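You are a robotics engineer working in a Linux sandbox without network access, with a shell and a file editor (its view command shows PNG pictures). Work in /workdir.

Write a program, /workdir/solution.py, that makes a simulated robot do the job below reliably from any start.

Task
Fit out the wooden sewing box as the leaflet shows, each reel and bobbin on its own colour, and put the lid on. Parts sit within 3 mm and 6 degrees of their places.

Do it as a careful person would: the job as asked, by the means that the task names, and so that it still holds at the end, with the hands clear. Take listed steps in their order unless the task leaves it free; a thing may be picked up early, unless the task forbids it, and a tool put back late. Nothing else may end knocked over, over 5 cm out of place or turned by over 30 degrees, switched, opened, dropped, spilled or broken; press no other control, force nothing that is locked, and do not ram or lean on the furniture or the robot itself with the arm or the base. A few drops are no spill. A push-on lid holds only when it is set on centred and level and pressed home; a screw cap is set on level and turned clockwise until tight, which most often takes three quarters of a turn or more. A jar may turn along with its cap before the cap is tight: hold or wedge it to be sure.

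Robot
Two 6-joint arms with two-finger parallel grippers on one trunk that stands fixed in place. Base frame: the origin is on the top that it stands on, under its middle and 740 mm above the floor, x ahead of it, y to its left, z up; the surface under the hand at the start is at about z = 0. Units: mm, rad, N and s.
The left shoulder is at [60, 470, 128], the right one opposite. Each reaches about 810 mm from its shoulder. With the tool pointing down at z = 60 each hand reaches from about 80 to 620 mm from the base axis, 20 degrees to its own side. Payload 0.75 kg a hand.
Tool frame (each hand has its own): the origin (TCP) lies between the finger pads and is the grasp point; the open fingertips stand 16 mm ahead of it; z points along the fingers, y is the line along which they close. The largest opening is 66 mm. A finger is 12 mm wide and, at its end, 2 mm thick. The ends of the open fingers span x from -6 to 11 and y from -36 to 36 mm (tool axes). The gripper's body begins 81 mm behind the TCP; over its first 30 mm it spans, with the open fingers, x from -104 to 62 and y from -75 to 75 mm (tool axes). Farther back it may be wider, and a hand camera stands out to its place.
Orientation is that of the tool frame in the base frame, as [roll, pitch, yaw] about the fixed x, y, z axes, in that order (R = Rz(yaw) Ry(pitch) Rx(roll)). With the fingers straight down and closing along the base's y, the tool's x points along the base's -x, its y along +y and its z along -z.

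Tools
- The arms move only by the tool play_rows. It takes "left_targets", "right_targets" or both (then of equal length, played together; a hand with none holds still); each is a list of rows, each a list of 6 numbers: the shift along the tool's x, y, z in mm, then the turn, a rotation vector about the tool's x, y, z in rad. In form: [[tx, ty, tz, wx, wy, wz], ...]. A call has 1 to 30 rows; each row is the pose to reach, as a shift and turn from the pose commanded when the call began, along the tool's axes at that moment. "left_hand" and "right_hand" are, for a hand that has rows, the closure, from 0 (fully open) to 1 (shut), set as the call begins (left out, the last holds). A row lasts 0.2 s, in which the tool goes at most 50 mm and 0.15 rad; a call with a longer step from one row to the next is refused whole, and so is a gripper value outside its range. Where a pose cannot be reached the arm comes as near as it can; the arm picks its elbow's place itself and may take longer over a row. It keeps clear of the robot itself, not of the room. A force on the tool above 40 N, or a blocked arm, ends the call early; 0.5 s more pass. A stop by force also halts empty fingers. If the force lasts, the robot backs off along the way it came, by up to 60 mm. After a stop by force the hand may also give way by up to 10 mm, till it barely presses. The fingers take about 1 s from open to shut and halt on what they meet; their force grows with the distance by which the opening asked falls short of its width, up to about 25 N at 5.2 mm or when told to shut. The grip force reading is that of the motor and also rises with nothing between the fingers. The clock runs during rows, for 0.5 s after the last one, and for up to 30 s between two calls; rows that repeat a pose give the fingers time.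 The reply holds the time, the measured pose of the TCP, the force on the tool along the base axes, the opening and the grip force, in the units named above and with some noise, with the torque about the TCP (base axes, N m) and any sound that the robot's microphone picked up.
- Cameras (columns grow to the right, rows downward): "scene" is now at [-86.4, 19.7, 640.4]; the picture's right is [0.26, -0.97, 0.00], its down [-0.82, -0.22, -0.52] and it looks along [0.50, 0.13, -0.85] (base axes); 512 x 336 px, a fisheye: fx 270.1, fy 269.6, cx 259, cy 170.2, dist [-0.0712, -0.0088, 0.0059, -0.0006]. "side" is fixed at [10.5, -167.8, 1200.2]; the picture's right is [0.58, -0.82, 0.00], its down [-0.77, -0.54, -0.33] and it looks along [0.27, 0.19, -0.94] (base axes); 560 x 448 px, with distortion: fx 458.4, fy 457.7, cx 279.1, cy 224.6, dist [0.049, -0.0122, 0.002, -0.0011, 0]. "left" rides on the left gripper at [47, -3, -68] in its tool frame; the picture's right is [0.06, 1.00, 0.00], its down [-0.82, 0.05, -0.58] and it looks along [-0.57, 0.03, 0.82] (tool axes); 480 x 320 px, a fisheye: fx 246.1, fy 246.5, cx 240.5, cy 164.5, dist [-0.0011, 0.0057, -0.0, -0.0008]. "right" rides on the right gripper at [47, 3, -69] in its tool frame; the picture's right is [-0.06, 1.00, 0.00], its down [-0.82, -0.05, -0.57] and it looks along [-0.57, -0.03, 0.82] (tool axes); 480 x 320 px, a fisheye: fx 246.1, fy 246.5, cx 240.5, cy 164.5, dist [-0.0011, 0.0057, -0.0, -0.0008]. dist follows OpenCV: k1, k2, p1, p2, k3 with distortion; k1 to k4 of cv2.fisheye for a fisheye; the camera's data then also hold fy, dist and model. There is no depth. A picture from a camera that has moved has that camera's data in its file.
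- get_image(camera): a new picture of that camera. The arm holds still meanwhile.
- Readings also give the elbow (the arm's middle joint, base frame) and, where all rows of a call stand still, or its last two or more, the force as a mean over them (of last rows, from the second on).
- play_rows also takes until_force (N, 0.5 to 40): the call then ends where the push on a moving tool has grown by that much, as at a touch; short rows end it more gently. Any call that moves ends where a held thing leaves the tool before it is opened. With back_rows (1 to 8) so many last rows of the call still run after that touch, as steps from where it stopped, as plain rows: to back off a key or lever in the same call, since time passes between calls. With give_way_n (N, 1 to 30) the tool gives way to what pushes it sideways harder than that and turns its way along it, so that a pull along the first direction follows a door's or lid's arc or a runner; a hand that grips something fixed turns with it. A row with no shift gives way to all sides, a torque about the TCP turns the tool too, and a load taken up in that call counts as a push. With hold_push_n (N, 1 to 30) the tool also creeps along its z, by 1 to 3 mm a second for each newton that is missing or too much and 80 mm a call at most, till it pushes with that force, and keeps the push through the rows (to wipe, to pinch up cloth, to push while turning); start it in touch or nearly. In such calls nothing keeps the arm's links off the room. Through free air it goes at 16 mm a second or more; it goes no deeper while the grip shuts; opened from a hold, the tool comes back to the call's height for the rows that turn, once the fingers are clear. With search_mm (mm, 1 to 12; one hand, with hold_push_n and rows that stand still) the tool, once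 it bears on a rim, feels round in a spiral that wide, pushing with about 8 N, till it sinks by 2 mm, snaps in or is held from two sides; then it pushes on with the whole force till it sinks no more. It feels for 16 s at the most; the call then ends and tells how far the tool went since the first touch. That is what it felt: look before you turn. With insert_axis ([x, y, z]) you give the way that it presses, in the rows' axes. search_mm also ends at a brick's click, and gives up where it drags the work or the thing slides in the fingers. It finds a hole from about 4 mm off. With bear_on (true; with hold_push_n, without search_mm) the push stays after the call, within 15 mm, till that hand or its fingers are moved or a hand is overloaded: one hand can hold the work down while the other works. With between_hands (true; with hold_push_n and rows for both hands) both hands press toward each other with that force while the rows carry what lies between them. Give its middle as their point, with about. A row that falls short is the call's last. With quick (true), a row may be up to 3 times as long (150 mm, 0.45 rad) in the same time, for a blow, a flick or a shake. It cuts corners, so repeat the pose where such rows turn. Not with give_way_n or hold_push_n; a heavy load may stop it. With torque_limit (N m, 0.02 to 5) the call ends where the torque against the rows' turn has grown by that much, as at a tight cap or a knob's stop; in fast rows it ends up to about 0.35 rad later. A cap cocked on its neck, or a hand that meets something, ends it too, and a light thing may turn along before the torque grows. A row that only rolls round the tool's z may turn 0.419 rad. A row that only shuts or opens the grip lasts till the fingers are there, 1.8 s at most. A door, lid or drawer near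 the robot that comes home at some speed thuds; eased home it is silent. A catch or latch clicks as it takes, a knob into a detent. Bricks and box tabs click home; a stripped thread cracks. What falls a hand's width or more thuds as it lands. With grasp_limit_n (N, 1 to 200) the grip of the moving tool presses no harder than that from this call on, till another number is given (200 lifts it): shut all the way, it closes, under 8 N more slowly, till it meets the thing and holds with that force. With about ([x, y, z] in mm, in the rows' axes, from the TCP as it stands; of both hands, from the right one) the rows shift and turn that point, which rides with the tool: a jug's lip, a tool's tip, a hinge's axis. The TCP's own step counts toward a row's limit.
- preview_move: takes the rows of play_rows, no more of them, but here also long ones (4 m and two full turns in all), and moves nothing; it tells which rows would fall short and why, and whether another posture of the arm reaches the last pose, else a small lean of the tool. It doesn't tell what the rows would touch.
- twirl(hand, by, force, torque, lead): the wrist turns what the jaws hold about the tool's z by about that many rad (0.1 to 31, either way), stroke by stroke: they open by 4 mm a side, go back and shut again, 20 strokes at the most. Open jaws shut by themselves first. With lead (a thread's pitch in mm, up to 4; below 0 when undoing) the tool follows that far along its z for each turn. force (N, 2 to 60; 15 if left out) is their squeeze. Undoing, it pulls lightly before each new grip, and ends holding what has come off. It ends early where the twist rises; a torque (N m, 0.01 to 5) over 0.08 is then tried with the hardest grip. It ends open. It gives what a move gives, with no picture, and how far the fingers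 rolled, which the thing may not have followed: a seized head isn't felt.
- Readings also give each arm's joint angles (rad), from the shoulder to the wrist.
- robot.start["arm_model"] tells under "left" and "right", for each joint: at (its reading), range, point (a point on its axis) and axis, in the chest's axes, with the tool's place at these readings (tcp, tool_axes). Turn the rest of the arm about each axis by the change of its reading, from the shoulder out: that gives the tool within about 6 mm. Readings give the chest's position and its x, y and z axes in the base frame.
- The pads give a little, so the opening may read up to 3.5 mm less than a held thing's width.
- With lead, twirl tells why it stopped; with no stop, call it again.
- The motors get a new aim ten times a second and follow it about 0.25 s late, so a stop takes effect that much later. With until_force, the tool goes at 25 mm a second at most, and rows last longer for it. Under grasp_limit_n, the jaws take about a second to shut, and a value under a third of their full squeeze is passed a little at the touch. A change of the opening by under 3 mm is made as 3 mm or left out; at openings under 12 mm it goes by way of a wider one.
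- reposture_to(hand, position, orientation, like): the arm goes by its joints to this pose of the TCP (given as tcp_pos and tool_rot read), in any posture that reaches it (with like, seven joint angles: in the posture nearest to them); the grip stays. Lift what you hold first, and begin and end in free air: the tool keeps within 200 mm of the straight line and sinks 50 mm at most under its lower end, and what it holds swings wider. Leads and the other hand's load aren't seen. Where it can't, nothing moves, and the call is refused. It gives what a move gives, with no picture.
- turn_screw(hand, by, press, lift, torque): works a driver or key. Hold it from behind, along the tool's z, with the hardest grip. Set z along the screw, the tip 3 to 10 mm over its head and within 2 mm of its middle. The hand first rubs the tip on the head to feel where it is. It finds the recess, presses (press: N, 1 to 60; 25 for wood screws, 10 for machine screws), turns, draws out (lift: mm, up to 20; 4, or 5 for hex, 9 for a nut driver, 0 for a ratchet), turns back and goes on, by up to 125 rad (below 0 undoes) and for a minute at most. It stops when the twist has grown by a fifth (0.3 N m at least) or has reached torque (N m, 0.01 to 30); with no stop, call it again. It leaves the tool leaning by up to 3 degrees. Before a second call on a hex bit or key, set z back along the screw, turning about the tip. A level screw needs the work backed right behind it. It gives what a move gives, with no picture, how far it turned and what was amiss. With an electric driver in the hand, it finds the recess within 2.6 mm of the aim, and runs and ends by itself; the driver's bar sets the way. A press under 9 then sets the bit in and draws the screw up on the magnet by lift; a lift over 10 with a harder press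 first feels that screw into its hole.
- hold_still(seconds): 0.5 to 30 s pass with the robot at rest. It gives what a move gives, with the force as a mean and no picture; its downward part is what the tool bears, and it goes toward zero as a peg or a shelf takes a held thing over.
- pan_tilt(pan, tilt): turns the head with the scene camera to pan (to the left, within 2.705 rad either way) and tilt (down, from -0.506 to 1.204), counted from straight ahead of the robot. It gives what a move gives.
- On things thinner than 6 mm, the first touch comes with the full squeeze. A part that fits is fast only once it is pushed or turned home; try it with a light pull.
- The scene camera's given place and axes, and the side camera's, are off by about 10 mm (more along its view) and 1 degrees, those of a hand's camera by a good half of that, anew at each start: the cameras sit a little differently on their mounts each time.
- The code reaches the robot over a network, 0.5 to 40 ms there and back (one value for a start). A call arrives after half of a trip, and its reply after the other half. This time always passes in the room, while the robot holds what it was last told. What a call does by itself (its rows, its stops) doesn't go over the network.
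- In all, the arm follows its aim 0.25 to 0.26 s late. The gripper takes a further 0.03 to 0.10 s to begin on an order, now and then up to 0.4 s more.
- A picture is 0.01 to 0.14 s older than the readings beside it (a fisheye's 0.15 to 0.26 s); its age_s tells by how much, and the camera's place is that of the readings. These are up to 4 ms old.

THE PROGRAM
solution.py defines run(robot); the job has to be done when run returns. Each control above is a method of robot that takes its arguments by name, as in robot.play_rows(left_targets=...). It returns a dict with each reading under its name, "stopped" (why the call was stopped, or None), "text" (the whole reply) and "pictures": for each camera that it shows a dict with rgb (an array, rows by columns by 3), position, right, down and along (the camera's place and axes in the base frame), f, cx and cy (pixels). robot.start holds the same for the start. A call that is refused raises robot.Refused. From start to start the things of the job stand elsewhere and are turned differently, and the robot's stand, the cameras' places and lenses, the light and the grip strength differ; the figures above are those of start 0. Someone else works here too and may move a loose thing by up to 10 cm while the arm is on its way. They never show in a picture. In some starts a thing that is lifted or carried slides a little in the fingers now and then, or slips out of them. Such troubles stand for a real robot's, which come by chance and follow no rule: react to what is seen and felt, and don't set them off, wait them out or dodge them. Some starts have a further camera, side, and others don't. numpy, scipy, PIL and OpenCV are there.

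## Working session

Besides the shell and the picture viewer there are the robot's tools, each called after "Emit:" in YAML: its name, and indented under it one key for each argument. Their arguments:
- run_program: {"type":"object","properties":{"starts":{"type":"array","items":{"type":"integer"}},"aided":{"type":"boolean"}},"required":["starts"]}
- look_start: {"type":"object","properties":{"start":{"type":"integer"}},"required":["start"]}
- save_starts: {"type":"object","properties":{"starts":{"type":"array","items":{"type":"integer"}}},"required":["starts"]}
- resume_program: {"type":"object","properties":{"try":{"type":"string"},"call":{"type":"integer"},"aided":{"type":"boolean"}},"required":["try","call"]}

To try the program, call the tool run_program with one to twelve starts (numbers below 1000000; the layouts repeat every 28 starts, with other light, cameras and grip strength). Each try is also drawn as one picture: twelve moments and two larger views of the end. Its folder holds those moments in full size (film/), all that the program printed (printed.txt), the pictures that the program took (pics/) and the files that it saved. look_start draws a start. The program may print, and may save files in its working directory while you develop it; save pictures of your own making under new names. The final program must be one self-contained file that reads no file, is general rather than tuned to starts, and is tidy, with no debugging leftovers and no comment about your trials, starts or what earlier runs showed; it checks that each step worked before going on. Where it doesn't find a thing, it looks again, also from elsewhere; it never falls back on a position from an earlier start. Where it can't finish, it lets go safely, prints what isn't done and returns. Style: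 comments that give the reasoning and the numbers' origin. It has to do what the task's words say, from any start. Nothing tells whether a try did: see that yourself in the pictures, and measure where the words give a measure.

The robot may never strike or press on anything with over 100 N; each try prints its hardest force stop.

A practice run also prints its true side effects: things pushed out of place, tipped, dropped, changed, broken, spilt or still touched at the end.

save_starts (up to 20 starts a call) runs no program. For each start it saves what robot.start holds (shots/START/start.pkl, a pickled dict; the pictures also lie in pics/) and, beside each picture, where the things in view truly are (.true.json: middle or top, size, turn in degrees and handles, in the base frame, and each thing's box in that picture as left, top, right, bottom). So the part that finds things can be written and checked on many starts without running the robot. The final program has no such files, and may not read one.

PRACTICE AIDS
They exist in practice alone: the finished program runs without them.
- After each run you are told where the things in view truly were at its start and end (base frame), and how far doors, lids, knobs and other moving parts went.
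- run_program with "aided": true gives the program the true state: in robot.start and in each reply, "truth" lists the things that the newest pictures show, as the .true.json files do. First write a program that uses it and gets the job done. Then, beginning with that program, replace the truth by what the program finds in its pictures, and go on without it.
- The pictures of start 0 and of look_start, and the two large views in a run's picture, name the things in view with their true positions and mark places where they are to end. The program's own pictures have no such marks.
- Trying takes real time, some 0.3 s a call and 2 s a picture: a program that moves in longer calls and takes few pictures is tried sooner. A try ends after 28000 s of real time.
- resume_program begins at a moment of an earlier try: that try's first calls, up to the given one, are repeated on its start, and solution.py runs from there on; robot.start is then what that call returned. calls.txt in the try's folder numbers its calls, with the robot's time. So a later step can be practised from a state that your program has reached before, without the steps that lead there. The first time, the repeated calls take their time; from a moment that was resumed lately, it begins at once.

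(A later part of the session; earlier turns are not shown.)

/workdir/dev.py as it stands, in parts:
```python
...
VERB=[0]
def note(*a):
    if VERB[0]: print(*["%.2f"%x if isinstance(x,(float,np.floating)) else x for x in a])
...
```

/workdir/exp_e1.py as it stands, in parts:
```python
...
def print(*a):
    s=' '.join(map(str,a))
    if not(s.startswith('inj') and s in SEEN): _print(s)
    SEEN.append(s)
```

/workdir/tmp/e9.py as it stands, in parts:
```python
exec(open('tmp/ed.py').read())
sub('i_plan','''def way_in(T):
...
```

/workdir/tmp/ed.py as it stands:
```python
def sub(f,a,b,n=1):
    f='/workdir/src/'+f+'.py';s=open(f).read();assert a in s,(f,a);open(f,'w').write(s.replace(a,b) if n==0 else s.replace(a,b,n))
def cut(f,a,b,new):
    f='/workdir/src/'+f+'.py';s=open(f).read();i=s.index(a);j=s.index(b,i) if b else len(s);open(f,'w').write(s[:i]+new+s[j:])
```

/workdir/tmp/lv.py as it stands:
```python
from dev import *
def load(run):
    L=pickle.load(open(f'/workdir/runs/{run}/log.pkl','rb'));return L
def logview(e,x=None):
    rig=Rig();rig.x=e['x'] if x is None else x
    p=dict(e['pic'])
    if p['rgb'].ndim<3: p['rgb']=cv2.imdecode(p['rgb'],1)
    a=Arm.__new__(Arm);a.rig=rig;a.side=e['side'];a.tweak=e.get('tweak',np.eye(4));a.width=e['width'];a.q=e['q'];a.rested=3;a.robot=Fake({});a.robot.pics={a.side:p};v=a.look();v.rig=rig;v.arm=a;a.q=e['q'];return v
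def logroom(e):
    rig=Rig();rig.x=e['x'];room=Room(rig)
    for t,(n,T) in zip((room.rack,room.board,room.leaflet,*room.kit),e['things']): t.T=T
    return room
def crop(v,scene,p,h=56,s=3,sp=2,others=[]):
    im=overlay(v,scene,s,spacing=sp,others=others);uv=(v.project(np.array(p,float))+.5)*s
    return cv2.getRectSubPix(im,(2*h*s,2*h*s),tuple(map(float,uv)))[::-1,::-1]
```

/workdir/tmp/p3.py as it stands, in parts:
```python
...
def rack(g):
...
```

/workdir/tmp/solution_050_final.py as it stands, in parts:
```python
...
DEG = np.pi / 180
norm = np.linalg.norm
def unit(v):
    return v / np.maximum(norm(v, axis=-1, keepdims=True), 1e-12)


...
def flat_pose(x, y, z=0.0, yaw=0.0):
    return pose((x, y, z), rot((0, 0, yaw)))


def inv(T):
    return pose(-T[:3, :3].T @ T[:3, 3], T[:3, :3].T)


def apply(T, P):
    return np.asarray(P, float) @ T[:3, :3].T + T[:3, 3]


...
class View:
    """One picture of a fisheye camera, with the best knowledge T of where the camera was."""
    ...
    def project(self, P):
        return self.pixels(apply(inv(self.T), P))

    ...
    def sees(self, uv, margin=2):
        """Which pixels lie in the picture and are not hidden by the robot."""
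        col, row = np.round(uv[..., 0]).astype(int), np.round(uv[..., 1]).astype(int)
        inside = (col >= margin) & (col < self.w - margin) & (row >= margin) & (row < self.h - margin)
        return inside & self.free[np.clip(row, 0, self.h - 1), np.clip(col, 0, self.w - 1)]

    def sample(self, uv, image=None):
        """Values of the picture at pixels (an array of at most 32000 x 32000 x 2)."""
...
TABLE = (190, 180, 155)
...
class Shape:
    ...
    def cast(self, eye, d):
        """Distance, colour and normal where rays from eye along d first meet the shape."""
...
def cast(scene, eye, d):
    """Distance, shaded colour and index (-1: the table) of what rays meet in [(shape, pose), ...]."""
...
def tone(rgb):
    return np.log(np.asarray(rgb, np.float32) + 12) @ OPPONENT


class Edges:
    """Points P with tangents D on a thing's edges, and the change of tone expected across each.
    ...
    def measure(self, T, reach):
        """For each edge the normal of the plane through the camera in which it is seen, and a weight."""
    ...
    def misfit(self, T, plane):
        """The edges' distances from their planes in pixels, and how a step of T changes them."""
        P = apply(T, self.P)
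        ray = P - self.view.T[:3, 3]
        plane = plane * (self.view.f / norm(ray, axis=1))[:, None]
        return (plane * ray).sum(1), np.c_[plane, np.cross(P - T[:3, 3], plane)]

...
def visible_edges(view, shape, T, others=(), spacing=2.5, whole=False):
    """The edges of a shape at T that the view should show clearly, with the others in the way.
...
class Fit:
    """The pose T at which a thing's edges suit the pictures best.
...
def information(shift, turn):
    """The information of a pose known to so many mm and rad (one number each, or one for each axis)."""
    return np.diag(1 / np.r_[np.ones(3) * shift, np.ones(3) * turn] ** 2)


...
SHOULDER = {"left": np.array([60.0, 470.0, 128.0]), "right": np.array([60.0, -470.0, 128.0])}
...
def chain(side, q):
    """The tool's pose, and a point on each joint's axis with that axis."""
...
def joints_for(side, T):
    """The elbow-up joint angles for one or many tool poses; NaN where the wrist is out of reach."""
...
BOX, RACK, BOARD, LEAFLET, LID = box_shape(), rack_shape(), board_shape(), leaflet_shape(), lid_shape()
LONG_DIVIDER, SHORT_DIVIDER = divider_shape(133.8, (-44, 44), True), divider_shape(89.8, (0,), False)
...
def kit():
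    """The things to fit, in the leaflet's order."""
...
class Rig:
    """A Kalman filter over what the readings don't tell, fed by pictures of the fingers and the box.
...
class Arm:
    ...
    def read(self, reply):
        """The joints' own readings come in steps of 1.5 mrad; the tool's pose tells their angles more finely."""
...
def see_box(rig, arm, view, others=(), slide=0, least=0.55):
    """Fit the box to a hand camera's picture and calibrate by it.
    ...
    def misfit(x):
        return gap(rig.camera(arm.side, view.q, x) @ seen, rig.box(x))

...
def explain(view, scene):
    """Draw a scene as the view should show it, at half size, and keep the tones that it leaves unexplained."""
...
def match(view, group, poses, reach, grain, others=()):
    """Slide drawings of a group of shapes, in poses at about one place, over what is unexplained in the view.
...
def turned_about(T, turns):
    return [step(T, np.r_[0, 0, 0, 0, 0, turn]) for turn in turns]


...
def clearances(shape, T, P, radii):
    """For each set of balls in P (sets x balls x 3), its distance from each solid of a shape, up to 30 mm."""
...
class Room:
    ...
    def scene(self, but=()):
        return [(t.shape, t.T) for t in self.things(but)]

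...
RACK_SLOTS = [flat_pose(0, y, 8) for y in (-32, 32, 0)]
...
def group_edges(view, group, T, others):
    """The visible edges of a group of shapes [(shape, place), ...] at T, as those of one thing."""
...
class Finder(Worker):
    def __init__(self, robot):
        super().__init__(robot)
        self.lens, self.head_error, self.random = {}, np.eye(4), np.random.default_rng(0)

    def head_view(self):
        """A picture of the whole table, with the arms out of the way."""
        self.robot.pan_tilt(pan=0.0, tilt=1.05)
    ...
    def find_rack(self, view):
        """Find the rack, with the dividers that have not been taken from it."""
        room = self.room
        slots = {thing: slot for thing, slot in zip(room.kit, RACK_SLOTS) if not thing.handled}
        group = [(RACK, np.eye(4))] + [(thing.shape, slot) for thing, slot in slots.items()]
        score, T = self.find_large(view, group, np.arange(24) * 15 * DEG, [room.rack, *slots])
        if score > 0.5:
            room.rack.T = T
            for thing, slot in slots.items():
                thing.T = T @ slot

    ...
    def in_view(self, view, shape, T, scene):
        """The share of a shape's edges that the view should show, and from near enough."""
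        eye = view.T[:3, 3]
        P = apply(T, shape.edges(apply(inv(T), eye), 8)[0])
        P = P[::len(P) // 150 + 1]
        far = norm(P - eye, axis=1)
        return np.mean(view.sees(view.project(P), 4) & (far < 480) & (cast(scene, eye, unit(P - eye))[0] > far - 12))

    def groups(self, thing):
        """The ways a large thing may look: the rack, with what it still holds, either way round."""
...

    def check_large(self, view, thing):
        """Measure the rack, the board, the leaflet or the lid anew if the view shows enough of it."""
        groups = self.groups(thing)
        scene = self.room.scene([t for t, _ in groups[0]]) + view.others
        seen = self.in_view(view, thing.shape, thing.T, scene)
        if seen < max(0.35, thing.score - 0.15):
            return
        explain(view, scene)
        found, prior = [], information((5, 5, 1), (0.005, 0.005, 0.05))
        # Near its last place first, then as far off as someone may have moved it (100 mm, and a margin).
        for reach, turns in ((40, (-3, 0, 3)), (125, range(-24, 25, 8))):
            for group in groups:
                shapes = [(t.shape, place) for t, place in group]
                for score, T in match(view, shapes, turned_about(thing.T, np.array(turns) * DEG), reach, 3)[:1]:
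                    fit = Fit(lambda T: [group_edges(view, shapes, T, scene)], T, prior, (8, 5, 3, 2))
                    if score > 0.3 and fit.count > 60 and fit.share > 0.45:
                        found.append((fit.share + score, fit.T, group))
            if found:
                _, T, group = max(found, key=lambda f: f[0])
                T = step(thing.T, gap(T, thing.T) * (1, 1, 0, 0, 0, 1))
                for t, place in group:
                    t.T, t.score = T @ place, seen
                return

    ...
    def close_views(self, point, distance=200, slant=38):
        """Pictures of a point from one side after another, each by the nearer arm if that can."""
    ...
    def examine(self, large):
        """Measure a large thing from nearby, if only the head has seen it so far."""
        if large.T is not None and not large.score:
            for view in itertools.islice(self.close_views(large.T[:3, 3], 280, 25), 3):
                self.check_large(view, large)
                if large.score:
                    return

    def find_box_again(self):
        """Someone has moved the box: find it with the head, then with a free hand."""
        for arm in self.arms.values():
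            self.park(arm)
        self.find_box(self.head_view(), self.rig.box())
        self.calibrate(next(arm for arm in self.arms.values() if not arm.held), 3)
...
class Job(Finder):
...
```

View /workdir/tmp/r190.png

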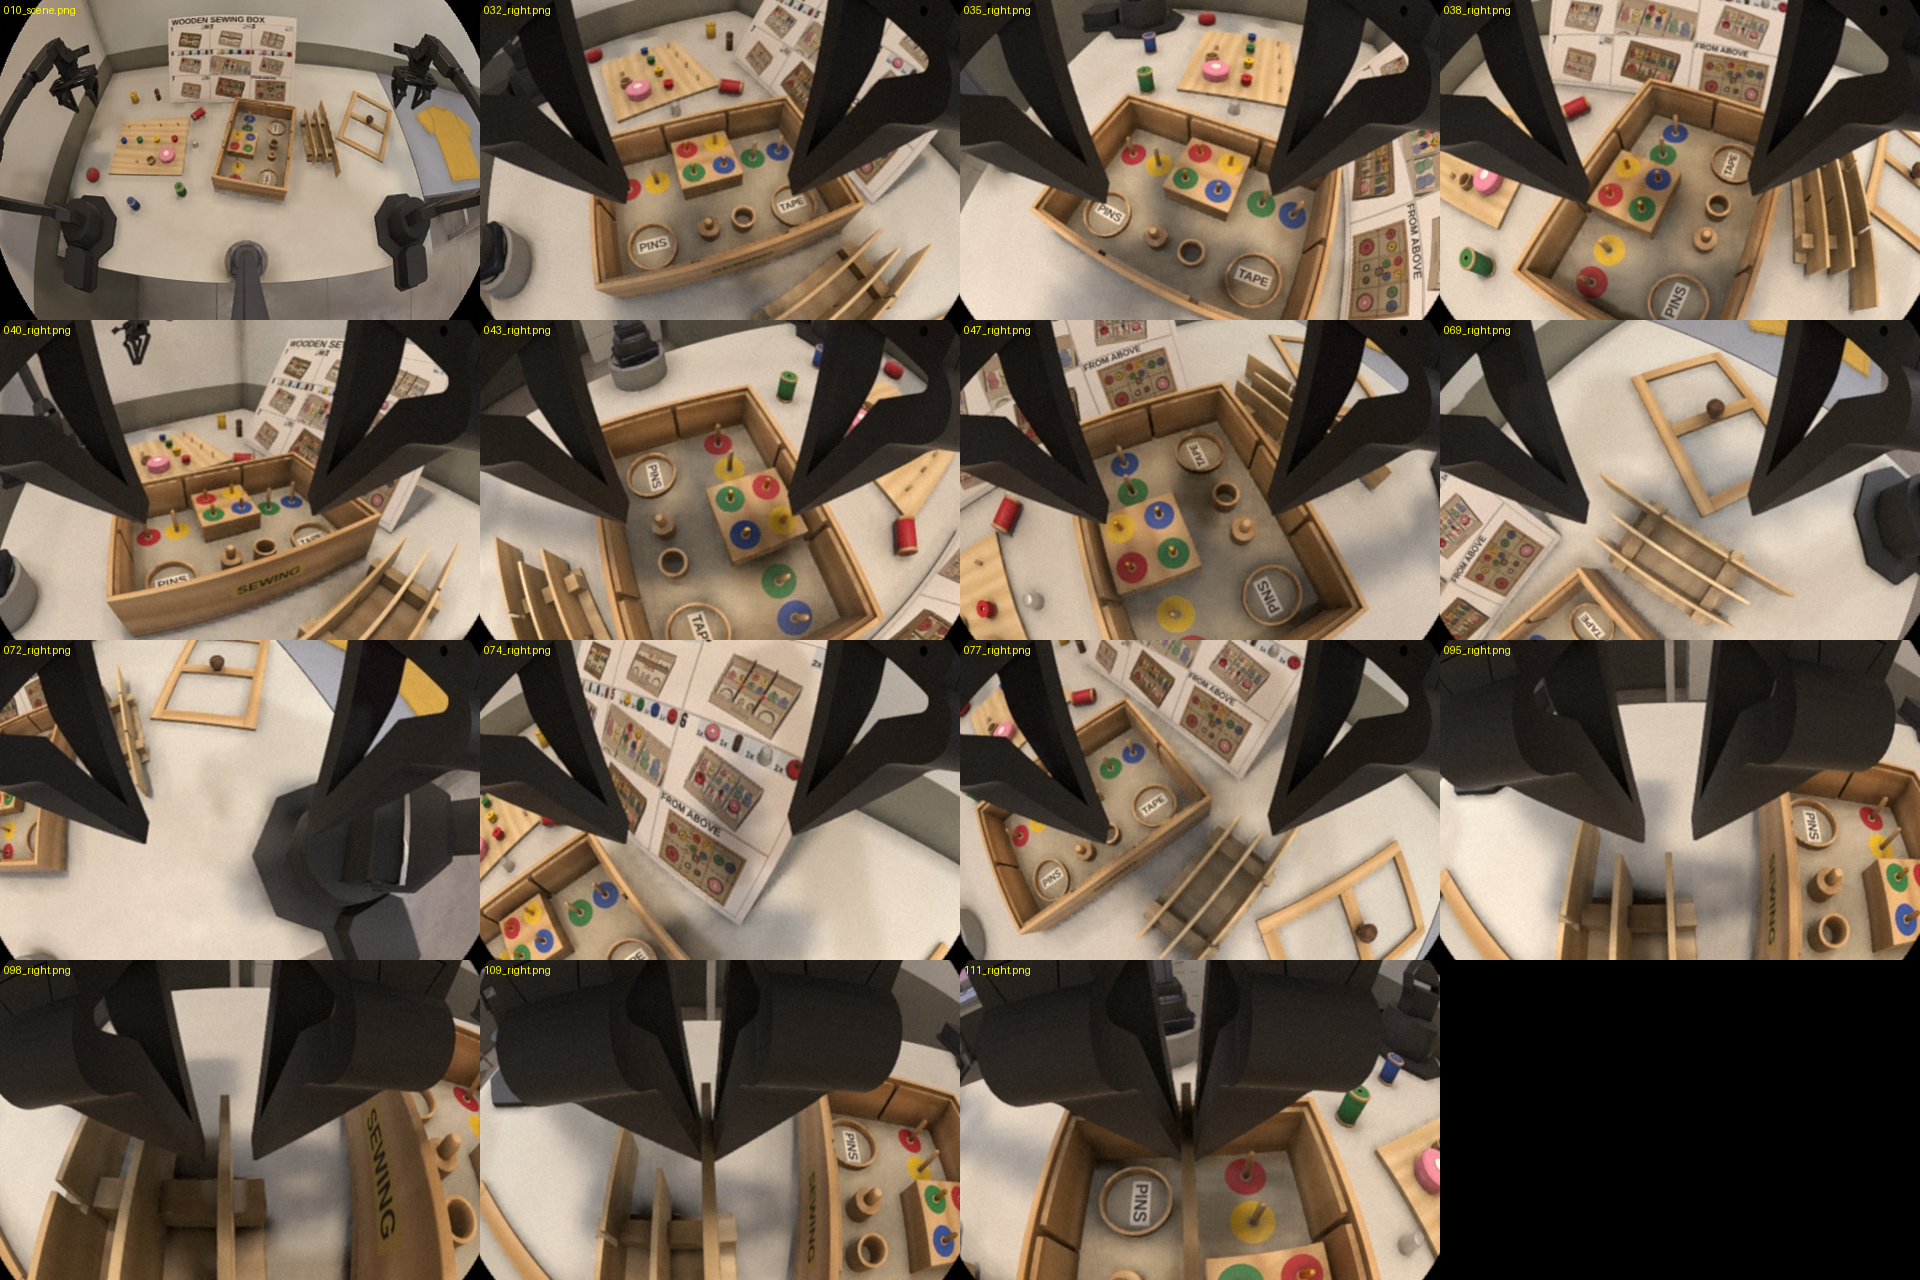

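```bash
cd /workdir && cat > tmp/r190.py <<'EOF'
exec(open('tmp/lv.py').read())
from PIL import Image
LL=load('052_start190');L=LL['log']
e0=L[14]
def pic(f):
    p=json.load(open(f[:-4]+'.json'));p['rgb']=np.array(Image.open(f).convert('RGB'));return p
# nominal mount from a logged picture
def nominal(side):
    e=next(e for e in L if e['side']==side);p=dict(e['pic']);p['rgb']=cv2.imdecode(p['rgb'],1)
    return inv(chain(side,e['q'])[0])@View(p).T
M={s:nominal(s) for s in SHOULDER}
room=logroom(e0);room.rig.P=np.eye(len(room.rig.x))*0+Rig().P*0.02
job=Job.__new__(Job);job.room=room;job.rig=room.rig
fs=sorted(glob.glob('runs/051_start190/pics/*.png'),key=lambda f:int(f.split('/')[-1].split('_')[0]))
VERB[0]=1
print(room.kit[0].T[:3,3],room.rack.T[:3,3])
for f in fs:
    n,side=f.split('/')[-1][:-4].split('_');n=int(n)
    if not 50<n<=95: continue
    p=pic(f);q=joints_for(side,View(p).T@inv(M[side]))
    v=logview(dict(x=room.rig.x.copy(),pic=p,side=side,width=66 if n<90 else 19,q=q));v.arm.rig=room.rig;v.others=[]
    b=see_box(room.rig,v.arm,v,room.scene([room.box]))
    job.check_large(v,room.rack)
    print(n,side,b and round(b.share,2),'long',room.kit[0].T[:3,3],room.rack.score)
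EOF
./py tmp/r190.py
cat > tmp/r191.py <<'EOF'
exec(open('tmp/lv.py').read())
for f in sorted(glob.glob('runs/0[2345]*/log.pkl')):
    run=f.split('/')[1]
    try: LL=pickle.load(open(f,'rb'));L=LL['log']
    except Exception: continue
    tr={t['name']:t for t in LL['start'].get('truth',[])}
    if 'long divider' not in tr or not L or 'things' not in L[0]: continue
    c=np.array(tr['long divider']['centre'][:2]);s=''
    for e in L:
        if e['held']: break
        T=dict(e['things']).get('long divider')
        s+='.' if T is None else 'o' if norm(T[:2,3]-c)<30 else 'X'
    if 'X' in s: print(run,s)
print('done')
EOF
./py tmp/r191.py
```

```text
[ 348. -260.    8.] [ 348. -228.    0.]
52 left None long [ 348. -260.    8.] 0.0
54 left 0.87 long [ 348. -260.    8.] 0.0
large rack 40 0.75 0.74 163 0.92 [ 0.6 -1.3]
large rack 40 0.75 0.50 177 0.61 [ 0.85 -0.65]
57 left 0.87 long [ 349.14 -261.29    8.  ] 0.75
60 left None long [ 349.14 -261.29    8.  ] 0.75
64 left 0.91 long [ 349.14 -261.29    8.  ] 0.75
large rack 40 1.00 0.70 315 0.82 [-0.04  0.03]
large rack 40 1.00 0.67 291 0.71 [-0.03  0.16]
69 right 0.84 long [ 349.09 -261.27    8.  ] 1.0
72 right 0.73 long [ 349.09 -261.27    8.  ] 1.0
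74 right 0.9 long [ 349.09 -261.27    8.  ] 1.0
large rack 40 0.94 0.50 256 0.72 [1.11 0.33]
large rack 40 0.94 0.59 260 0.65 [1.15 0.39]
77 right 0.86 long [ 349.05 -196.89    8.  ] 0.9375
80 left None long [ 349.05 -196.89    8.  ] 0.9375
83 left None long [ 349.05 -196.89    8.  ] 0.9375
85 left 0.82 long [ 349.05 -196.89    8.  ] 0.9375
95 right 0.9 long [ 349.05 -196.89    8.  ] 0.9375
027_start29 ..XXXXXXXXXXXoooooo
027_start39 ..oooooooooXXo
029_start60 ..oooooooooooooXXooooooo
029_start71 ..oooooooooooooXXooooooo
030_start85 ..XXXXXXXXXXXXXXoooo
030_start93 ..ooooooooooooXXXooooooooooo
031_start85 ..XXXXXXXXXXXXXXXooooo
032_start1 ..XXXXXXXXXXXXXXXXooooooooooo
032_start13 ..ooooooooooooXXooooooooo
032_start4 ..oooooooooooooooooooooooooXXoo
032_start7 ..ooooooooooXoooooooo....
032_start8 ..ooooooooooXXoooo
033_start3 ..oooooooooooooooXooooooooooooooo
033_start4 ..oooooooooooooXXXooooooooo
033_start6 ..ooooooooooooooooooXoo....ooooooooooooo
034_start108 ..oooooooooXXXoo
036_start113 ..XXXXXXXXXXXXXooooooooooooo
036_start4 ..oooooooooooooXXooooooo
037_start113 ..XXXXXXXXXXXXXoooooooooooo
037_start4 ..oooooooooooooXXoooooo
038_start113 ..XXXXXXXXXXXXXoooooooo
038_start4 ..oooooooooooooXXooooooo
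039_start113 ..XXXXXXXXXXXXXooooooooo
039_start4 ..oooooooooooooXXooooooo
042_start154 ..XXXXXXXXXXXoooooooooo
042_start159 ..oooooooooooooXXXooooooooooooo....oo
done
```

```bash
cd /workdir && nproc && cat > tmp/r192.py <<'EOF'
exec(open('tmp/lv.py').read())
from multiprocessing import Pool
cv2.setNumThreads(1)
def ends(view,T,slot,group,scene,whole):
    others=[(s,T@p) for s,p in group if s is not LONG_DIVIDER]+scene
    e=visible_edges(view,LONG_DIVIDER,T@slot,others,2,whole)
    k=np.abs(e.P[:,0])>95
    e=Edges(view,e.P[k],e.D[k],e.change[k])
    if len(e)==0: return 0,0,0
    plane,w=e.measure(T@slot,2);r=e.misfit(T@slot,plane)[0]
    return len(e),((w>0.3)&(np.abs(r)<1)).sum(),((w>0.3)&(np.abs(r)<2)).sum()
def hue(view,T,slot,group,scene):
    # points on the overhanging ends
    P=apply(T@slot,np.array([(k*x,0,z) for k in(-1,1) for x in np.linspace(98,128,8) for z in np.linspace(6,40,8)],float))
    eye=view.T[:3,3];uv=view.project(P);rays=unit(P-eye)
    others=[(s if s is not LONG_DIVIDER else SHORT_DIVIDER,T@p) for s,p in group]+scene
    far,col,which=cast(others,eye,rays)
    ok=view.sees(uv,2)&(which<0)
    if not ok.any(): return 0,0.,0.
    h=(tone(LONG_DIVIDER.colour)-tone(TABLE))[1:]
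    v=view.sample(uv[ok],view.rest)[:,1:]@h/(h@h)
    return ok.sum(),np.clip(v,0,1).sum(),(v>0.5).sum()
def job_(f):
    run=f.split('/')[1];out=[]
    try: LL=pickle.load(open(f,'rb'));L=LL['log']
    except Exception: return out
    tr={t['name']:t for t in LL['start'].get('truth',[])}
    if 'long divider' not in tr or not L or 'things' not in L[0]: return out
    n=next((i for i,e in enumerate(L) if e['held']),None)
    if n is None: return out
    good=dict(L[n-1]['things'])
    for i in range(2,n-1):
        e=L[i];th=dict(e['things'])
        now={t['name']:t for t in e['truth'] or []}
        if th.get('long divider') is None or i<13: continue
        room=logroom(e);job=Job.__new__(Job);job.room=room;job.rig=room.rig
        rack=room.rack
        if rack.T is None or norm(rack.T[:2,3]-good[rack.name][:2,3])>25: continue
        # the true side
        y=np.sign(apply(inv(rack.T),good['long divider'][:3,3])[1])
        T0=rack.T if y<0 else rack.T@flat_pose(0,0,0,np.pi)
        v=logview(e);v.arm.rig=room.rig;v.others=[]
        scene=room.scene([rack,*room.kit[:3]])
        seen=job.in_view(v,RACK,T0,scene)
        if seen<0.35: continue
        room.rig.P=Rig().P*0.02
        see_box(room.rig,v.arm,v,room.scene([room.box]))
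        explain(v,scene);prior=information((5,5,1),(0.005,0.005,0.05))
        group=[(RACK,np.eye(4))]+[(t.shape,s) for t,s in zip(room.kit,RACK_SLOTS)]
        fits=[]
        for turn in (0,np.pi):
            for score,T in match(v,group,turned_about(T0@flat_pose(0,0,0,turn),np.array((-3,0,3))*DEG),40,3)[:1]:
                fit=Fit(lambda T:[group_edges(v,group,T,scene)],T,prior,(8,5,3,2));fits.append((score,fit.count,fit.share,fit.T,turn))
        ok=[x for x in fits if x[0]>0.3 and x[1]>60 and x[2]>0.45]
        if not ok or len(fits)<2: continue
        b=max(ok,key=lambda x:x[0]+x[2]);T=b[3]@flat_pose(0,0,0,b[4])
        r=dict(run=run,i=i,seen=seen,fits=[x[:3] for x in fits],off=norm(T[:2,3]-good[rack.name][:2,3]))
        for nm,fn in (('e',lambda T:ends(v,T,RACK_SLOTS[0],group,scene,False)),('w',lambda T:ends(v,T,RACK_SLOTS[0],group,scene,True)),('h',lambda T:hue(v,T,RACK_SLOTS[0],group,scene))):
            r[nm]=[fn(T@flat_pose(0,0,0,t)) for t in (0,np.pi)]
        out.append(r)
    return out
fs=[f for f in sorted(glob.glob('runs/0[2345]*/log.pkl')) if f.split('/')[1]>='029']
with Pool(int(sys.argv[1])) as p: R=sum(p.map(job_,fs,1),[])
pickle.dump(R,open('tmp/r192.pkl','wb'));print(len(R),len({r['run'] for r in R}))
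EOF
cat py; time ./py tmp/r192.py 6
```

```text
2
#!/bin/bash
cd /workdir; PYTHONPATH=$PYTHONPATH:/workdir OMP_NUM_THREADS=1 OPENBLAS_NUM_THREADS=1 exec python "$@"
399 115
real	1m25.332s
user	2m39.770s
sys	0m5.244s
```

```bash
cd /workdir && cat > tmp/r193.py <<'EOF'
import pickle,numpy as np
np.set_printoptions(suppress=True,linewidth=200,precision=2)
R=pickle.load(open('tmp/r192.pkl','rb'))
D={
'current':lambda r:(r['fits'][0][0]+r['fits'][0][2])-(r['fits'][1][0]+r['fits'][1][2]),
'share':lambda r:r['fits'][0][2]-r['fits'][1][2],
'count':lambda r:r['fits'][0][1]*(r['fits'][0][2]-.43)-r['fits'][1][1]*(r['fits'][1][2]-.43),
'e1':lambda r:(r['e'][0][1]-.4*r['e'][0][0])-(r['e'][1][1]-.4*r['e'][1][0]),
'e2':lambda r:(r['e'][0][2]-.5*r['e'][0][0])-(r['e'][1][2]-.5*r['e'][1][0]),
'w2':lambda r:(r['w'][0][2]-.5*r['w'][0][0])-(r['w'][1][2]-.5*r['w'][1][0]),
'h':lambda r:(r['h'][0][1]-.5*r['h'][0][0])-(r['h'][1][1]-.5*r['h'][1][0]),
'h2':lambda r:(r['h'][0][2]-.5*r['h'][0][0])-(r['h'][1][2]-.5*r['h'][1][0]),
}
for k,f in D.items():
    v=np.array([f(r) for r in R]);runs={}
    for r,x in zip(R,v): runs[r['run']]=runs.get(r['run'],0)+x
    s=np.array(list(runs.values()))
    print(k,'wrong',(v<0).sum(),'zero',(v==0).sum(),'pcts',np.percentile(v,[0,1,5,25,50,75]),'| sums',np.percentile(s,[0,1,5,25,50]))
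for r in sorted(R,key=D['e2'])[:8]+[None]+sorted(R,key=D['h2'])[:8]:
    print(r and (r['run'],r['i'],round(r['seen'],2),round(r['off']),np.array(r['e']).tolist(),np.array(r['h']).round().tolist()))
EOF
python tmp/r193.py
```

```text
current wrong 12 zero 0 pcts [-0.09 -0.04  0.04  0.14  0.18  0.29] | sums [0.07 0.11 0.17 0.47 0.72]
share wrong 12 zero 0 pcts [-0.17 -0.04  0.03  0.08  0.11  0.19] | sums [0.02 0.04 0.07 0.3  0.49]
count wrong 11 zero 0 pcts [-27.75  -7.43   7.13  19.27  33.85  49.11] | sums [  4.72  12.43  19.01  86.45 120.87]
e1 wrong 6 zero 2 pcts [-11.4   -4.22   5.16  22.8   38.4   60.6 ] | sums [  2.2   15.17  22.96  94.2  145.8 ]
e2 wrong 7 zero 2 pcts [-14.    -5.03   5.95  22.5   41.    60.5 ] | sums [  4.    12.64  19.7   90.25 147.5 ]
w2 wrong 7 zero 3 pcts [-14.5   -3.59  10.35  34.    52.5   73.25] | sums [  5.    10.57  34.25 132.25 182.5 ]
h wrong 11 zero 4 pcts [-16.99  -7.94   2.84  32.97  55.71  74.51] | sums [ -3.8   -1.71  19.9  124.37 188.91]
h2 wrong 10 zero 6 pcts [-18.5  -10.04   6.45  44.5   64.    95.  ] | sums [-10.    -9.51  32.65 161.5  235.  ]
('030_start85', 17, np.float64(0.48), 40, [[54, 1, 1], [28, 2, 2]], [[64.0, 3.0, 0.0], [45.0, 1.0, 0.0]])
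('036_start96', 21, np.float64(0.54), 43, [[27, 0, 0], [16, 2, 2]], [[64.0, 5.0, 0.0], [40.0, 5.0, 0.0]])
('037_start96', 21, np.float64(0.54), 41, [[27, 0, 0], [16, 1, 2]], [[64.0, 5.0, 0.0], [38.0, 5.0, 0.0]])
('039_start96', 21, np.float64(0.54), 39, [[27, 1, 1], [16, 2, 2]], [[64.0, 5.0, 0.0], [38.0, 5.0, 0.0]])
('042_start159', 35, np.float64(0.7), 2, [[67, 12, 12], [33, 0, 0]], [[92.0, 50.0, 55.0], [64.0, 4.0, 0.0]])
('038_start113', 19, np.float64(0.35), 27, [[0, 0, 0], [7, 7, 7]], [[0.0, 0.0, 0.0], [7.0, 6.0, 7.0]])
('042_start153', 18, np.float64(0.43), 22, [[27, 12, 12], [0, 0, 0]], [[46.0, 35.0, 40.0], [0.0, 0.0, 0.0]])
('033_start4', 14, np.float64(0.52), 45, [[54, 0, 0], [54, 0, 0]], [[64.0, 0.0, 0.0], [64.0, 1.0, 0.0]])
None
('036_start115', 16, np.float64(0.51), 34, [[25, 1, 1], [33, 0, 1]], [[60.0, 8.0, 6.0], [11.0, 0.0, 0.0]])
('037_start96', 21, np.float64(0.54), 41, [[27, 0, 0], [16, 1, 2]], [[64.0, 5.0, 0.0], [38.0, 5.0, 0.0]])
('039_start96', 21, np.float64(0.54), 39, [[27, 1, 1], [16, 2, 2]], [[64.0, 5.0, 0.0], [38.0, 5.0, 0.0]])
('036_start96', 21, np.float64(0.54), 43, [[27, 0, 0], [16, 2, 2]], [[64.0, 5.0, 0.0], [40.0, 5.0, 0.0]])
('030_start95', 14, np.float64(0.75), 0, [[29, 27, 27], [2, 0, 0]], [[20.0, 8.0, 0.0], [0.0, 0.0, 0.0]])
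('031_start95', 13, np.float64(0.77), 1, [[28, 27, 27], [2, 0, 0]], [[20.0, 9.0, 0.0], [0.0, 0.0, 0.0]])
('030_start85', 17, np.float64(0.48), 40, [[54, 1, 1], [28, 2, 2]], [[64.0, 3.0, 0.0], [45.0, 1.0, 0.0]])
('032_start13', 13, np.float64(0.48), 31, [[28, 4, 9], [26, 1, 4]], [[47.0, 17.0, 14.0], [6.0, 0.0, 0.0]])
```

```bash
cd /workdir && sed -n 1,110p src/h_room.py; grep -n "def clearances" -A16 src/b_shape.py
```

```text
# ----------------------------------------------------------------------------------------------
# What stands in the room, and how near to it a pose takes the arm
# ----------------------------------------------------------------------------------------------
def hand_balls(opening):
    """Balls (x, y, z, radius) that cover the hand; those of the body hold 10 mm to spare."""
    balls = []
    for h in (0, 4, 9, 14, 20, 27, 34, 42, 50, 62, 75):
        k = min(h, 50)
        for x in np.linspace(-1.7 - 0.365 * k, 8.5 + 0.2 * k + 0.3 * (h - k), 3 + k // 12):
            for y in (0.1 * k, 2 + 0.45 * k):
                balls += [(x, sign * (opening / 2 + y), 16.5 - h, 0) for sign in (-1, 1)]
    balls += [(x, y, -98, 27) for x in (-12, 12) for y in (-58, -29, 0, 29, 58)]
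    balls += [(46, 0, -82, 30), (-76, -12, -122, 42), (-76, 12, -122, 42), (-35, 0, -130, 45), (0, 0, -145, 50)]
    return np.array(balls, float)


def link_balls(side, T, q):
    """Balls that cover the wrist, the forearm and the upper arm for each pose T with joints q.

    The upper arm is a crook, whose corner stands out behind the robot when the arm folds."""
    c, s, cos, sin = np.cos(q[:, 0]), np.sin(q[:, 0]), np.cos(q[:, 1]), np.sin(q[:, 1])
    corner, across = SHOULDER[side] + UPPER_ARM * np.c_[sin * c, sin * s, cos], 30 * np.c_[-s, c, 0 * c]
    elbow, wrist = corner + ELBOW_OUT * np.c_[cos * c, cos * s, -sin], T[:, :3, 3] - HAND * T[:, :3, 2]
    centres = [wrist + k * (elbow - wrist) for k in (0, 0.25, 0.5, 0.75, 1)] + [(corner + SHOULDER[side]) / 2]
    return np.stack(centres + [corner + across, corner - across], 1), np.array([50.0] * 6 + [32] * 2)


def arm_figure(side, T, q, opening):
    """An arm with its tool at T as a shape, for the other arm to see and to keep clear of."""
    s, sizes = Shape(), [((-30, 30), (-76, 76), (-118, -80)), ((20, 64), (-20, 20), (-110, -62)),
                         ((-105, 45), (-35, 35), (-165, -92)), ((-35, 35), (-35, 35), (-235, -160))]
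    for low, high in ((0, 10), (10, 22), (22, 36), (36, 50), (50, 90)):
        h = min(high, 55)
        sizes += [((-2 - 0.365 * h, 9 + 0.2 * h), sorted((k * opening / 2, k * (opening / 2 + 2 + 0.45 * h))),
                   (17 - high, 17 - low)) for k in (-1, 1)]
    for size in sizes:
        s.block(*size, BLACK, 1, False).solid(*size)
    for x, y, z in apply(inv(T), link_balls(side, T[None], q[None])[0][0]):
        s.post(x, y, (z - 40, z + 40), 40)
    return s, T


def outline_balls(part):
    """Points round the underside and the top of a part."""
    if part.round:
        a = np.arange(8) * np.pi / 4
        ring = part.width / 2 * np.c_[np.cos(a), np.sin(a)]
    else:
        x, y = part.solids[0][3:5]
        ring = np.array([(i, j) for i in np.linspace(-x, x, 13) for j in np.linspace(-y, y, 2 + int(y / 15))])
    return np.array([(*p, z, 0) for p in ring for z in (0, 2 * part.solids[0][5])])


def clearances(shape, T, P, radii):
    """For each set of balls in P (sets x balls x 3), its distance from each solid of a shape, up to 30 mm."""
    S, Q = np.array(shape.solids), apply(inv(T), np.nan_to_num(P))
    half = S[:, 3:6] + S[:, 6:] * (1, 1, 0)
    reach = radii[:, None] + 30
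    sets, balls = np.nonzero(((Q > (S[:, :3] - half).min(0) - reach) & (Q < (S[:, :3] + half).max(0) + reach)).all(2))
    result = np.full((len(P), len(S)), 30.0)
    if len(sets):
        x, y, z = (np.abs(Q[sets, balls, k:k + 1] - S[:, k]).astype(np.float32) - S[:, k + 3].astype(np.float32)
                   for k in range(3))
        level = np.hypot(np.maximum(x, 0), np.maximum(y, 0)) + np.minimum(np.maximum(x, y), 0) - np.float32(S[:, 6])
        d = np.hypot(np.maximum(level, 0), np.maximum(z, 0)) + np.minimum(np.maximum(level, z), 0)
        which, first = np.unique(sets, return_index=True)
        result[which] = np.minimum(np.minimum.reduceat(d - radii[balls, None], first), 30)
    return result


class Room:
    def __init__(self, rig):
        self.rig, self.kit = rig, kit()
        self.box, self.rack = Thing("box", BOX), Thing("rack", RACK)
        self.board, self.leaflet = Thing("board", BOARD), Thing("leaflet", LEAFLET)
        self.walls, self.refused = {}, []
        # By how many mm the fingers open wider than a part, and a plan may cut into the hand's spare room;
        # and whether the part is in a corner, where grasps are sought more finely.
        self.gap, self.daring, self.cornered = 15, 0, False
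        # The table, and the mast of the robot's head, which leans back from its foot.
        self.ground = Shape().solid((-900, 900), (-900, 900), (-100, 0))
        self.ground.post(10, 0, (0, 130), 52).post(-20, 0, (0, 700), 45)
        self.feet = Shape().turned(10, 0, [(52, 0), (52, 30), (30, 30), (30, 300), (0, 300)], BLACK, 1)
        for x, y, _ in SHOULDER.values():
            self.feet.post(x, y, (0, 8), 102).post(x, y, (0, 75), 67).post(x, y, (0, 190), 62)
            self.feet.turned(x, y, [(102, 0), (102, 8), (67, 8), (62, 190), (0, 190)], BLACK, 1)

    def things(self, but=()):
        """All things whose places are known; what sits in the box goes with it."""
        self.box.T = self.rig.box()
        for thing in self.kit:
            if thing.seated:
                thing.T = self.box.T @ thing.seat
        return [t for t in (self.box, self.rack, self.board, self.leaflet, *self.walls.values(), *self.kit)
                if t.T is not None and t not in but]

    def scene(self, but=()):
        return [(t.shape, t.T) for t in self.things(but)]

    def distances(self, P, radii, but=(), more=()):
        scene = [(self.ground, np.eye(4)), *self.scene(but), *more]
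        return np.hstack([clearances(shape, T, P, radii) for shape, T in scene])

    def hand_distances(self, side, T, q, balls, but=(), more=()):
        """The distance from every solid for each pose T of a hand covered by these balls."""
        P, (links, radii) = placed(T, balls[:, :3]), link_balls(side, T, q)
        return np.c_[self.distances(np.concatenate([P, links], 1), np.r_[balls[:, 3], radii], but, more),
                     clearances(self.feet, np.eye(4), P, balls[:, 3])]
```

```bash
cd /workdir && cat > tmp/x.py <<'EOF'
exec(open('tmp/ed.py').read())
sub('k_find','''        self.lens, self.head_error, self.random = {}, np.eye(4), np.random.default_rng(0)
''','''        self.lens, self.head_error, self.random = {}, np.eye(4), np.random.default_rng(0)
        # By how many edge points the pictures favour the order in which the rack's dividers are thought to stand.
        self.lead = 0
''')
sub('k_find','''            room.rack.T = T
            for thing, slot in slots.items():''','''            room.rack.T, self.lead = T, 0
            for thing, slot in slots.items():''')
sub('k_find','''    def check_large(self, view, thing):''','''    def outvoted(self, view, ways, T, scene):
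        """Whether this view and those before it show the dividers in the rack at T the second way round.

        The two ways look so alike that a shadow can pass for the difference. So only the sharp
        edges that one has and the other lacks, such as the long divider's ends, get a vote."""
        for vote, way, other in zip((1, -1), ways, ways[::-1]):
            edges = group_edges(view, way, T, scene)
            apart = np.hstack([clearances(shape, place, edges.P[:, None], np.zeros(1)) for shape, place in other]).min(1)
            plane, weight = edges.measure(T, 2)
            self.lead += vote * np.sum((apart > 4) & (weight > 0.3) & (np.abs(edges.misfit(T, plane)[0]) < 2))
        swapped, self.lead = bool(self.lead < 0), abs(self.lead)
        return swapped

    def check_large(self, view, thing):''')
sub('k_find','''        found, prior = [], information((5, 5, 1), (0.005, 0.005, 0.05))
''','''        found, prior = [], information((5, 5, 1), (0.005, 0.005, 0.05))
        ways = [[(t.shape, place) for t, place in group] for group in groups]
''')
sub('k_find','''            for group in groups:
                shapes = [(t.shape, place) for t, place in group]
                for score, T in match(view, shapes, turned_about(thing.T, np.array(turns) * DEG), reach, 3)[:1]:
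                    fit = Fit(lambda T: [group_edges(view, shapes, T, scene)], T, prior, (8, 5, 3, 2))''','''            for way in ways:
                for score, T in match(view, way, turned_about(thing.T, np.array(turns) * DEG), reach, 3)[:1]:
                    fit = Fit(lambda T: [group_edges(view, way, T, scene)], T, prior, (8, 5, 3, 2))''')
sub('k_find','''                        found.append((fit.share + score, fit.T, group))
            if found:
                _, T, group = max(found, key=lambda f: f[0])
''','''                        found.append((fit.share + score, fit.T))
            if found:
                T = max(found, key=lambda f: f[0])[1]
                group = groups[len(ways) > 1 and self.outvoted(view, ways, T, scene)]
                note("lead", self.lead, group is not groups[0])
''')
sub('k_find','''        """Measure a large thing from nearby, if only the head has seen it so far."""
        if large.T is not None and not large.score:
            for view in itertools.islice(self.close_views(large.T[:3, 3], 280, 25), 3):
                self.check_large(view, large)
                if large.score:
                    return
''','''        """Measure a large thing from nearby, if only the head has seen it so far.

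        Half of the rack fits in more than one place: most of it has to show, and 60 mm of telling edges."""
        def known():
            return large.score > 0.7 and self.lead > 15 if large is self.room.rack else large.score > 0

        if large.T is not None and not known():
            for view in itertools.islice(self.close_views(large.T[:3, 3], 280, 25), 4):
                self.check_large(view, large)
                if known():
                    return
''')
EOF
./py tmp/x.py
sed -i 's/job.rig=room.rig$/job.rig=room.rig;job.lead=0/' tmp/r190.py; ./py tmp/r190.py
cat > tmp/r194.py <<'EOF'
exec(open('tmp/lv.py').read())
from multiprocessing import Pool
cv2.setNumThreads(1)
def job_(f):
    run=f.split('/')[1];out=[]
    try: LL=pickle.load(open(f,'rb'));L=LL['log']
    except Exception: return out
    tr={t['name']:t for t in LL['start'].get('truth',[])}
    if 'long divider' not in tr or not L or 'things' not in L[0]: return out
    helds=[i for i,e in enumerate(L) if e['held']]
    if not helds: return out
    n=helds[0];good=dict(L[n-1]['things'])
    n2=next((i for i,e in enumerate(L) if e['held']=='short divider'),n)
    for i in range(13,n2-1):
        e=L[i]
        if e['held'] or i==n-1: continue
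        room=logroom(e);job=Job.__new__(Job);job.room=room;job.rig=room.rig;rack=room.rack
        if rack.T is None or any(t.T is None for t in room.kit[:3]) or norm(rack.T[:2,3]-good[rack.name][:2,3])>25: continue
        for t,s in zip(room.kit,e['seated']): t.seated=s
        if i>n and not room.kit[0].seated: continue
        y=np.sign(apply(inv(rack.T),good['long divider'][:3,3])[1])
        T0=rack.T=rack.T if y<0 else rack.T@flat_pose(0,0,0,np.pi)
        for t,s in zip(room.kit,RACK_SLOTS):
            if not t.seated: t.T=T0@s
        v=logview(e);v.arm.rig=room.rig;v.others=[]
        if job.in_view(v,RACK,T0,room.scene([rack,*room.kit[:3]]))<0.35: continue
        room.rig.P=Rig().P*0.02
        see_box(room.rig,v.arm,v,room.scene([room.box]))
        job.lead=1000;job.check_large(v,rack)
        if rack.score: out.append(dict(run=run,i=i,stage=int(i>n),seen=rack.score,lead=job.lead-1000,off=norm(rack.T[:2,3]-good[rack.name][:2,3])))
    return out
fs=[f for f in sorted(glob.glob('runs/0[2345]*/log.pkl')) if f.split('/')[1]>='029']
with Pool(2) as p: R=sum(p.map(job_,fs,1),[])
pickle.dump(R,open('tmp/r194.pkl','wb'))
for st in (0,1):
    for lo,hi in ((.3,.55),(.55,.7),(.7,.85),(.85,1.1)):
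        S=[r for r in R if r['stage']==st and lo<r['seen']<=hi]
        if S: print(st,lo,hi,len(S),'lead pcts',np.percentile([r['lead'] for r in S],[0,2,10,25,50,90]),'misfit',sum(r['off']>15 for r in S))
for r in sorted(R,key=lambda r:r['lead'])[:8]: print(r)
EOF
time ./py tmp/r194.py
```

```text
[ 348. -260.    8.] [ 348. -228.    0.]
52 left None long [ 348. -260.    8.] 0.0
54 left 0.87 long [ 348. -260.    8.] 0.0
large rack 40 0.75 0.74 163 0.92 [ 0.6 -1.3]
large rack 40 0.75 0.50 177 0.61 [ 0.85 -0.65]
lead 21 False
57 left 0.87 long [ 349.14 -261.29    8.  ] 0.75
60 left None long [ 349.14 -261.29    8.  ] 0.75
64 left 0.91 long [ 349.14 -261.29    8.  ] 0.75
large rack 40 1.00 0.70 315 0.82 [-0.04  0.03]
large rack 40 1.00 0.67 291 0.71 [-0.03  0.16]
lead 61 False
69 right 0.84 long [ 349.09 -261.27    8.  ] 1.0
72 right 0.73 long [ 349.09 -261.27    8.  ] 1.0
74 right 0.9 long [ 349.09 -261.27    8.  ] 1.0
large rack 40 0.94 0.50 256 0.72 [1.11 0.33]
large rack 40 0.94 0.59 260 0.65 [1.15 0.39]
lead 67 False
77 right 0.86 long [ 350.36 -260.88    8.  ] 0.9375
80 left None long [ 350.36 -260.88    8.  ] 0.9375
83 left None long [ 350.36 -260.88    8.  ] 0.9375
85 left 0.82 long [ 350.36 -260.88    8.  ] 0.9375
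95 right 0.9 long [ 350.36 -260.88    8.  ] 0.9375
0 0.3 0.55 68 lead pcts [-6.   -2.32  0.    0.    6.   29.6 ] misfit 29
0 0.55 0.7 73 lead pcts [ 0.    2.32 10.2  14.   20.   39.  ] misfit 1
0 0.7 0.85 137 lead pcts [ 0.  1. 10. 13. 19. 42.] misfit 1
0 0.85 1.1 123 lead pcts [ 0.   4.  11.2 19.5 31.  45. ] misfit 0
1 0.3 0.55 51 lead pcts [-5. -3.  6. 10. 14. 29.] misfit 1
1 0.55 0.7 41 lead pcts [-1.   8.6 15.  17.  25.  33. ] misfit 0
1 0.7 0.85 35 lead pcts [12.   14.72 16.4  18.5  28.   34.6 ] misfit 0
1 0.85 1.1 4 lead pcts [17.   18.38 23.9  34.25 43.5  58.9 ] misfit 0
{'run': '029_start59', 'i': 26, 'stage': 0, 'seen': np.float64(0.3854166666666667), 'lead': np.int64(-6), 'off': np.float64(1.232539175403984)}
{'run': '033_start0', 'i': 46, 'stage': 1, 'seen': np.float64(0.375), 'lead': np.int64(-5), 'off': np.float64(30.852644200272927)}
{'run': '042_start160', 'i': 43, 'stage': 1, 'seen': np.float64(0.53125), 'lead': np.int64(-3), 'off': np.float64(1.5324581308623846)}
{'run': '042_start163', 'i': 16, 'stage': 0, 'seen': np.float64(0.46875), 'lead': np.int64(-3), 'off': np.float64(42.86896745924741)}
{'run': '029_start78', 'i': 41, 'stage': 1, 'seen': np.float64(0.6041666666666666), 'lead': np.int64(-1), 'off': np.float64(3.9457993862828635)}
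{'run': '034_start111', 'i': 22, 'stage': 0, 'seen': np.float64(0.4166666666666667), 'lead': np.int64(-1), 'off': np.float64(2.290404241171641)}
{'run': '036_start96', 'i': 21, 'stage': 0, 'seen': np.float64(0.5416666666666666), 'lead': np.int64(-1), 'off': np.float64(43.25232160442277)}
{'run': '029_start60', 'i': 14, 'stage': 0, 'seen': np.float64(0.3645833333333333), 'lead': np.int64(0), 'off': np.float64(49.06486887152886)}
real	1m56.771s
user	3m41.224s
sys	0m6.883s
```

```bash
cd /workdir && cat > tmp/x.py <<'EOF'
exec(open('tmp/ed.py').read())
sub('k_find','''        if seen < max(0.35, thing.score - 0.15):
            return
''','''        # The rack's long parallel edges let half of it fit in more than one place.
        if seen < max(0.55 if thing is self.room.rack else 0.35, thing.score - 0.15):
            return
''')
sub('k_find','''        Half of the rack fits in more than one place: most of it has to show, and 60 mm of telling edges."""''','''        Of the rack, most has to be seen, and its order has to lead by 15 points: 60 mm of edge."""''')
EOF
./py tmp/x.py; ./py tmp/r190.py | tail -3; ./mkfinal; python tmp/lint.py 2>&1; cp final.py solution.py; diff tmp/solution_050_final.py solution.py; awk 'length>122' solution.py | head
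```

```text
83 left None long [ 350.36 -260.88    8.  ] 0.9375
85 left 0.82 long [ 350.36 -260.88    8.  ] 0.9375
95 right 0.9 long [ 350.36 -260.88    8.  ] 0.9375
2839 final.py
0
unused def run
2038 121; 
1892a1893,1894
>         # By how many edge points the pictures favour the order in which the rack's dividers are thought to stand.
>         self.lead = 0
1944c1946
<             room.rack.T = T
---
>             room.rack.T, self.lead = T, 0
2028a2031,2043
>     def outvoted(self, view, ways, T, scene):
>         """Whether this view and those before it show the dividers in the rack at T the second way round.
> 
>         The two ways look so alike that a shadow can pass for the difference. So only the sharp
>         edges that one has and the other lacks, such as the long divider's ends, get a vote."""
>         for vote, way, other in zip((1, -1), ways, ways[::-1]):
>             edges = group_edges(view, way, T, scene)
>             apart = np.hstack([clearances(shape, place, edges.P[:, None], np.zeros(1)) for shape, place in other]).min(1)
>             plane, weight = edges.measure(T, 2)
>             self.lead += vote * np.sum((apart > 4) & (weight > 0.3) & (np.abs(edges.misfit(T, plane)[0]) < 2))
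>         swapped, self.lead = bool(self.lead < 0), abs(self.lead)
>         return swapped
> 
2034c2049,2050
<         if seen < max(0.35, thing.score - 0.15):
---
>         # The rack's long parallel edges let half of it fit in more than one place.
>         if seen < max(0.55 if thing is self.room.rack else 0.35, thing.score - 0.15):
2037a2054
>         ways = [[(t.shape, place) for t, place in group] for group in groups]
2040,2043c2057,2059
<             for group in groups:
<                 shapes = [(t.shape, place) for t, place in group]
<                 for score, T in match(view, shapes, turned_about(thing.T, np.array(turns) * DEG), reach, 3)[:1]:
<                     fit = Fit(lambda T: [group_edges(view, shapes, T, scene)], T, prior, (8, 5, 3, 2))
---
>             for way in ways:
>                 for score, T in match(view, way, turned_about(thing.T, np.array(turns) * DEG), reach, 3)[:1]:
>                     fit = Fit(lambda T: [group_edges(view, way, T, scene)], T, prior, (8, 5, 3, 2))
2045c2061
<                         found.append((fit.share + score, fit.T, group))
---
>                         found.append((fit.share + score, fit.T))
2047c2063,2064
<                 _, T, group = max(found, key=lambda f: f[0])
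---
>                 T = max(found, key=lambda f: f[0])[1]
>                 group = groups[len(ways) > 1 and self.outvoted(view, ways, T, scene)]
2295,2297c2312,2319
<         """Measure a large thing from nearby, if only the head has seen it so far."""
<         if large.T is not None and not large.score:
<             for view in itertools.islice(self.close_views(large.T[:3, 3], 280, 25), 3):
---
>         """Measure a large thing from nearby, if only the head has seen it so far.
> 
>         Of the rack, most has to be seen, and its order has to lead by 15 points: 60 mm of edge."""
>         def known():
>             return large.score > 0.7 and self.lead > 15 if large is self.room.rack else large.score > 0
> 
>         if large.T is not None and not known():
>             for view in itertools.islice(self.close_views(large.T[:3, 3], 280, 25), 4):
2299c2321
<                 if large.score:
---
>                 if known():
python3.13: No module named pyflakes
```

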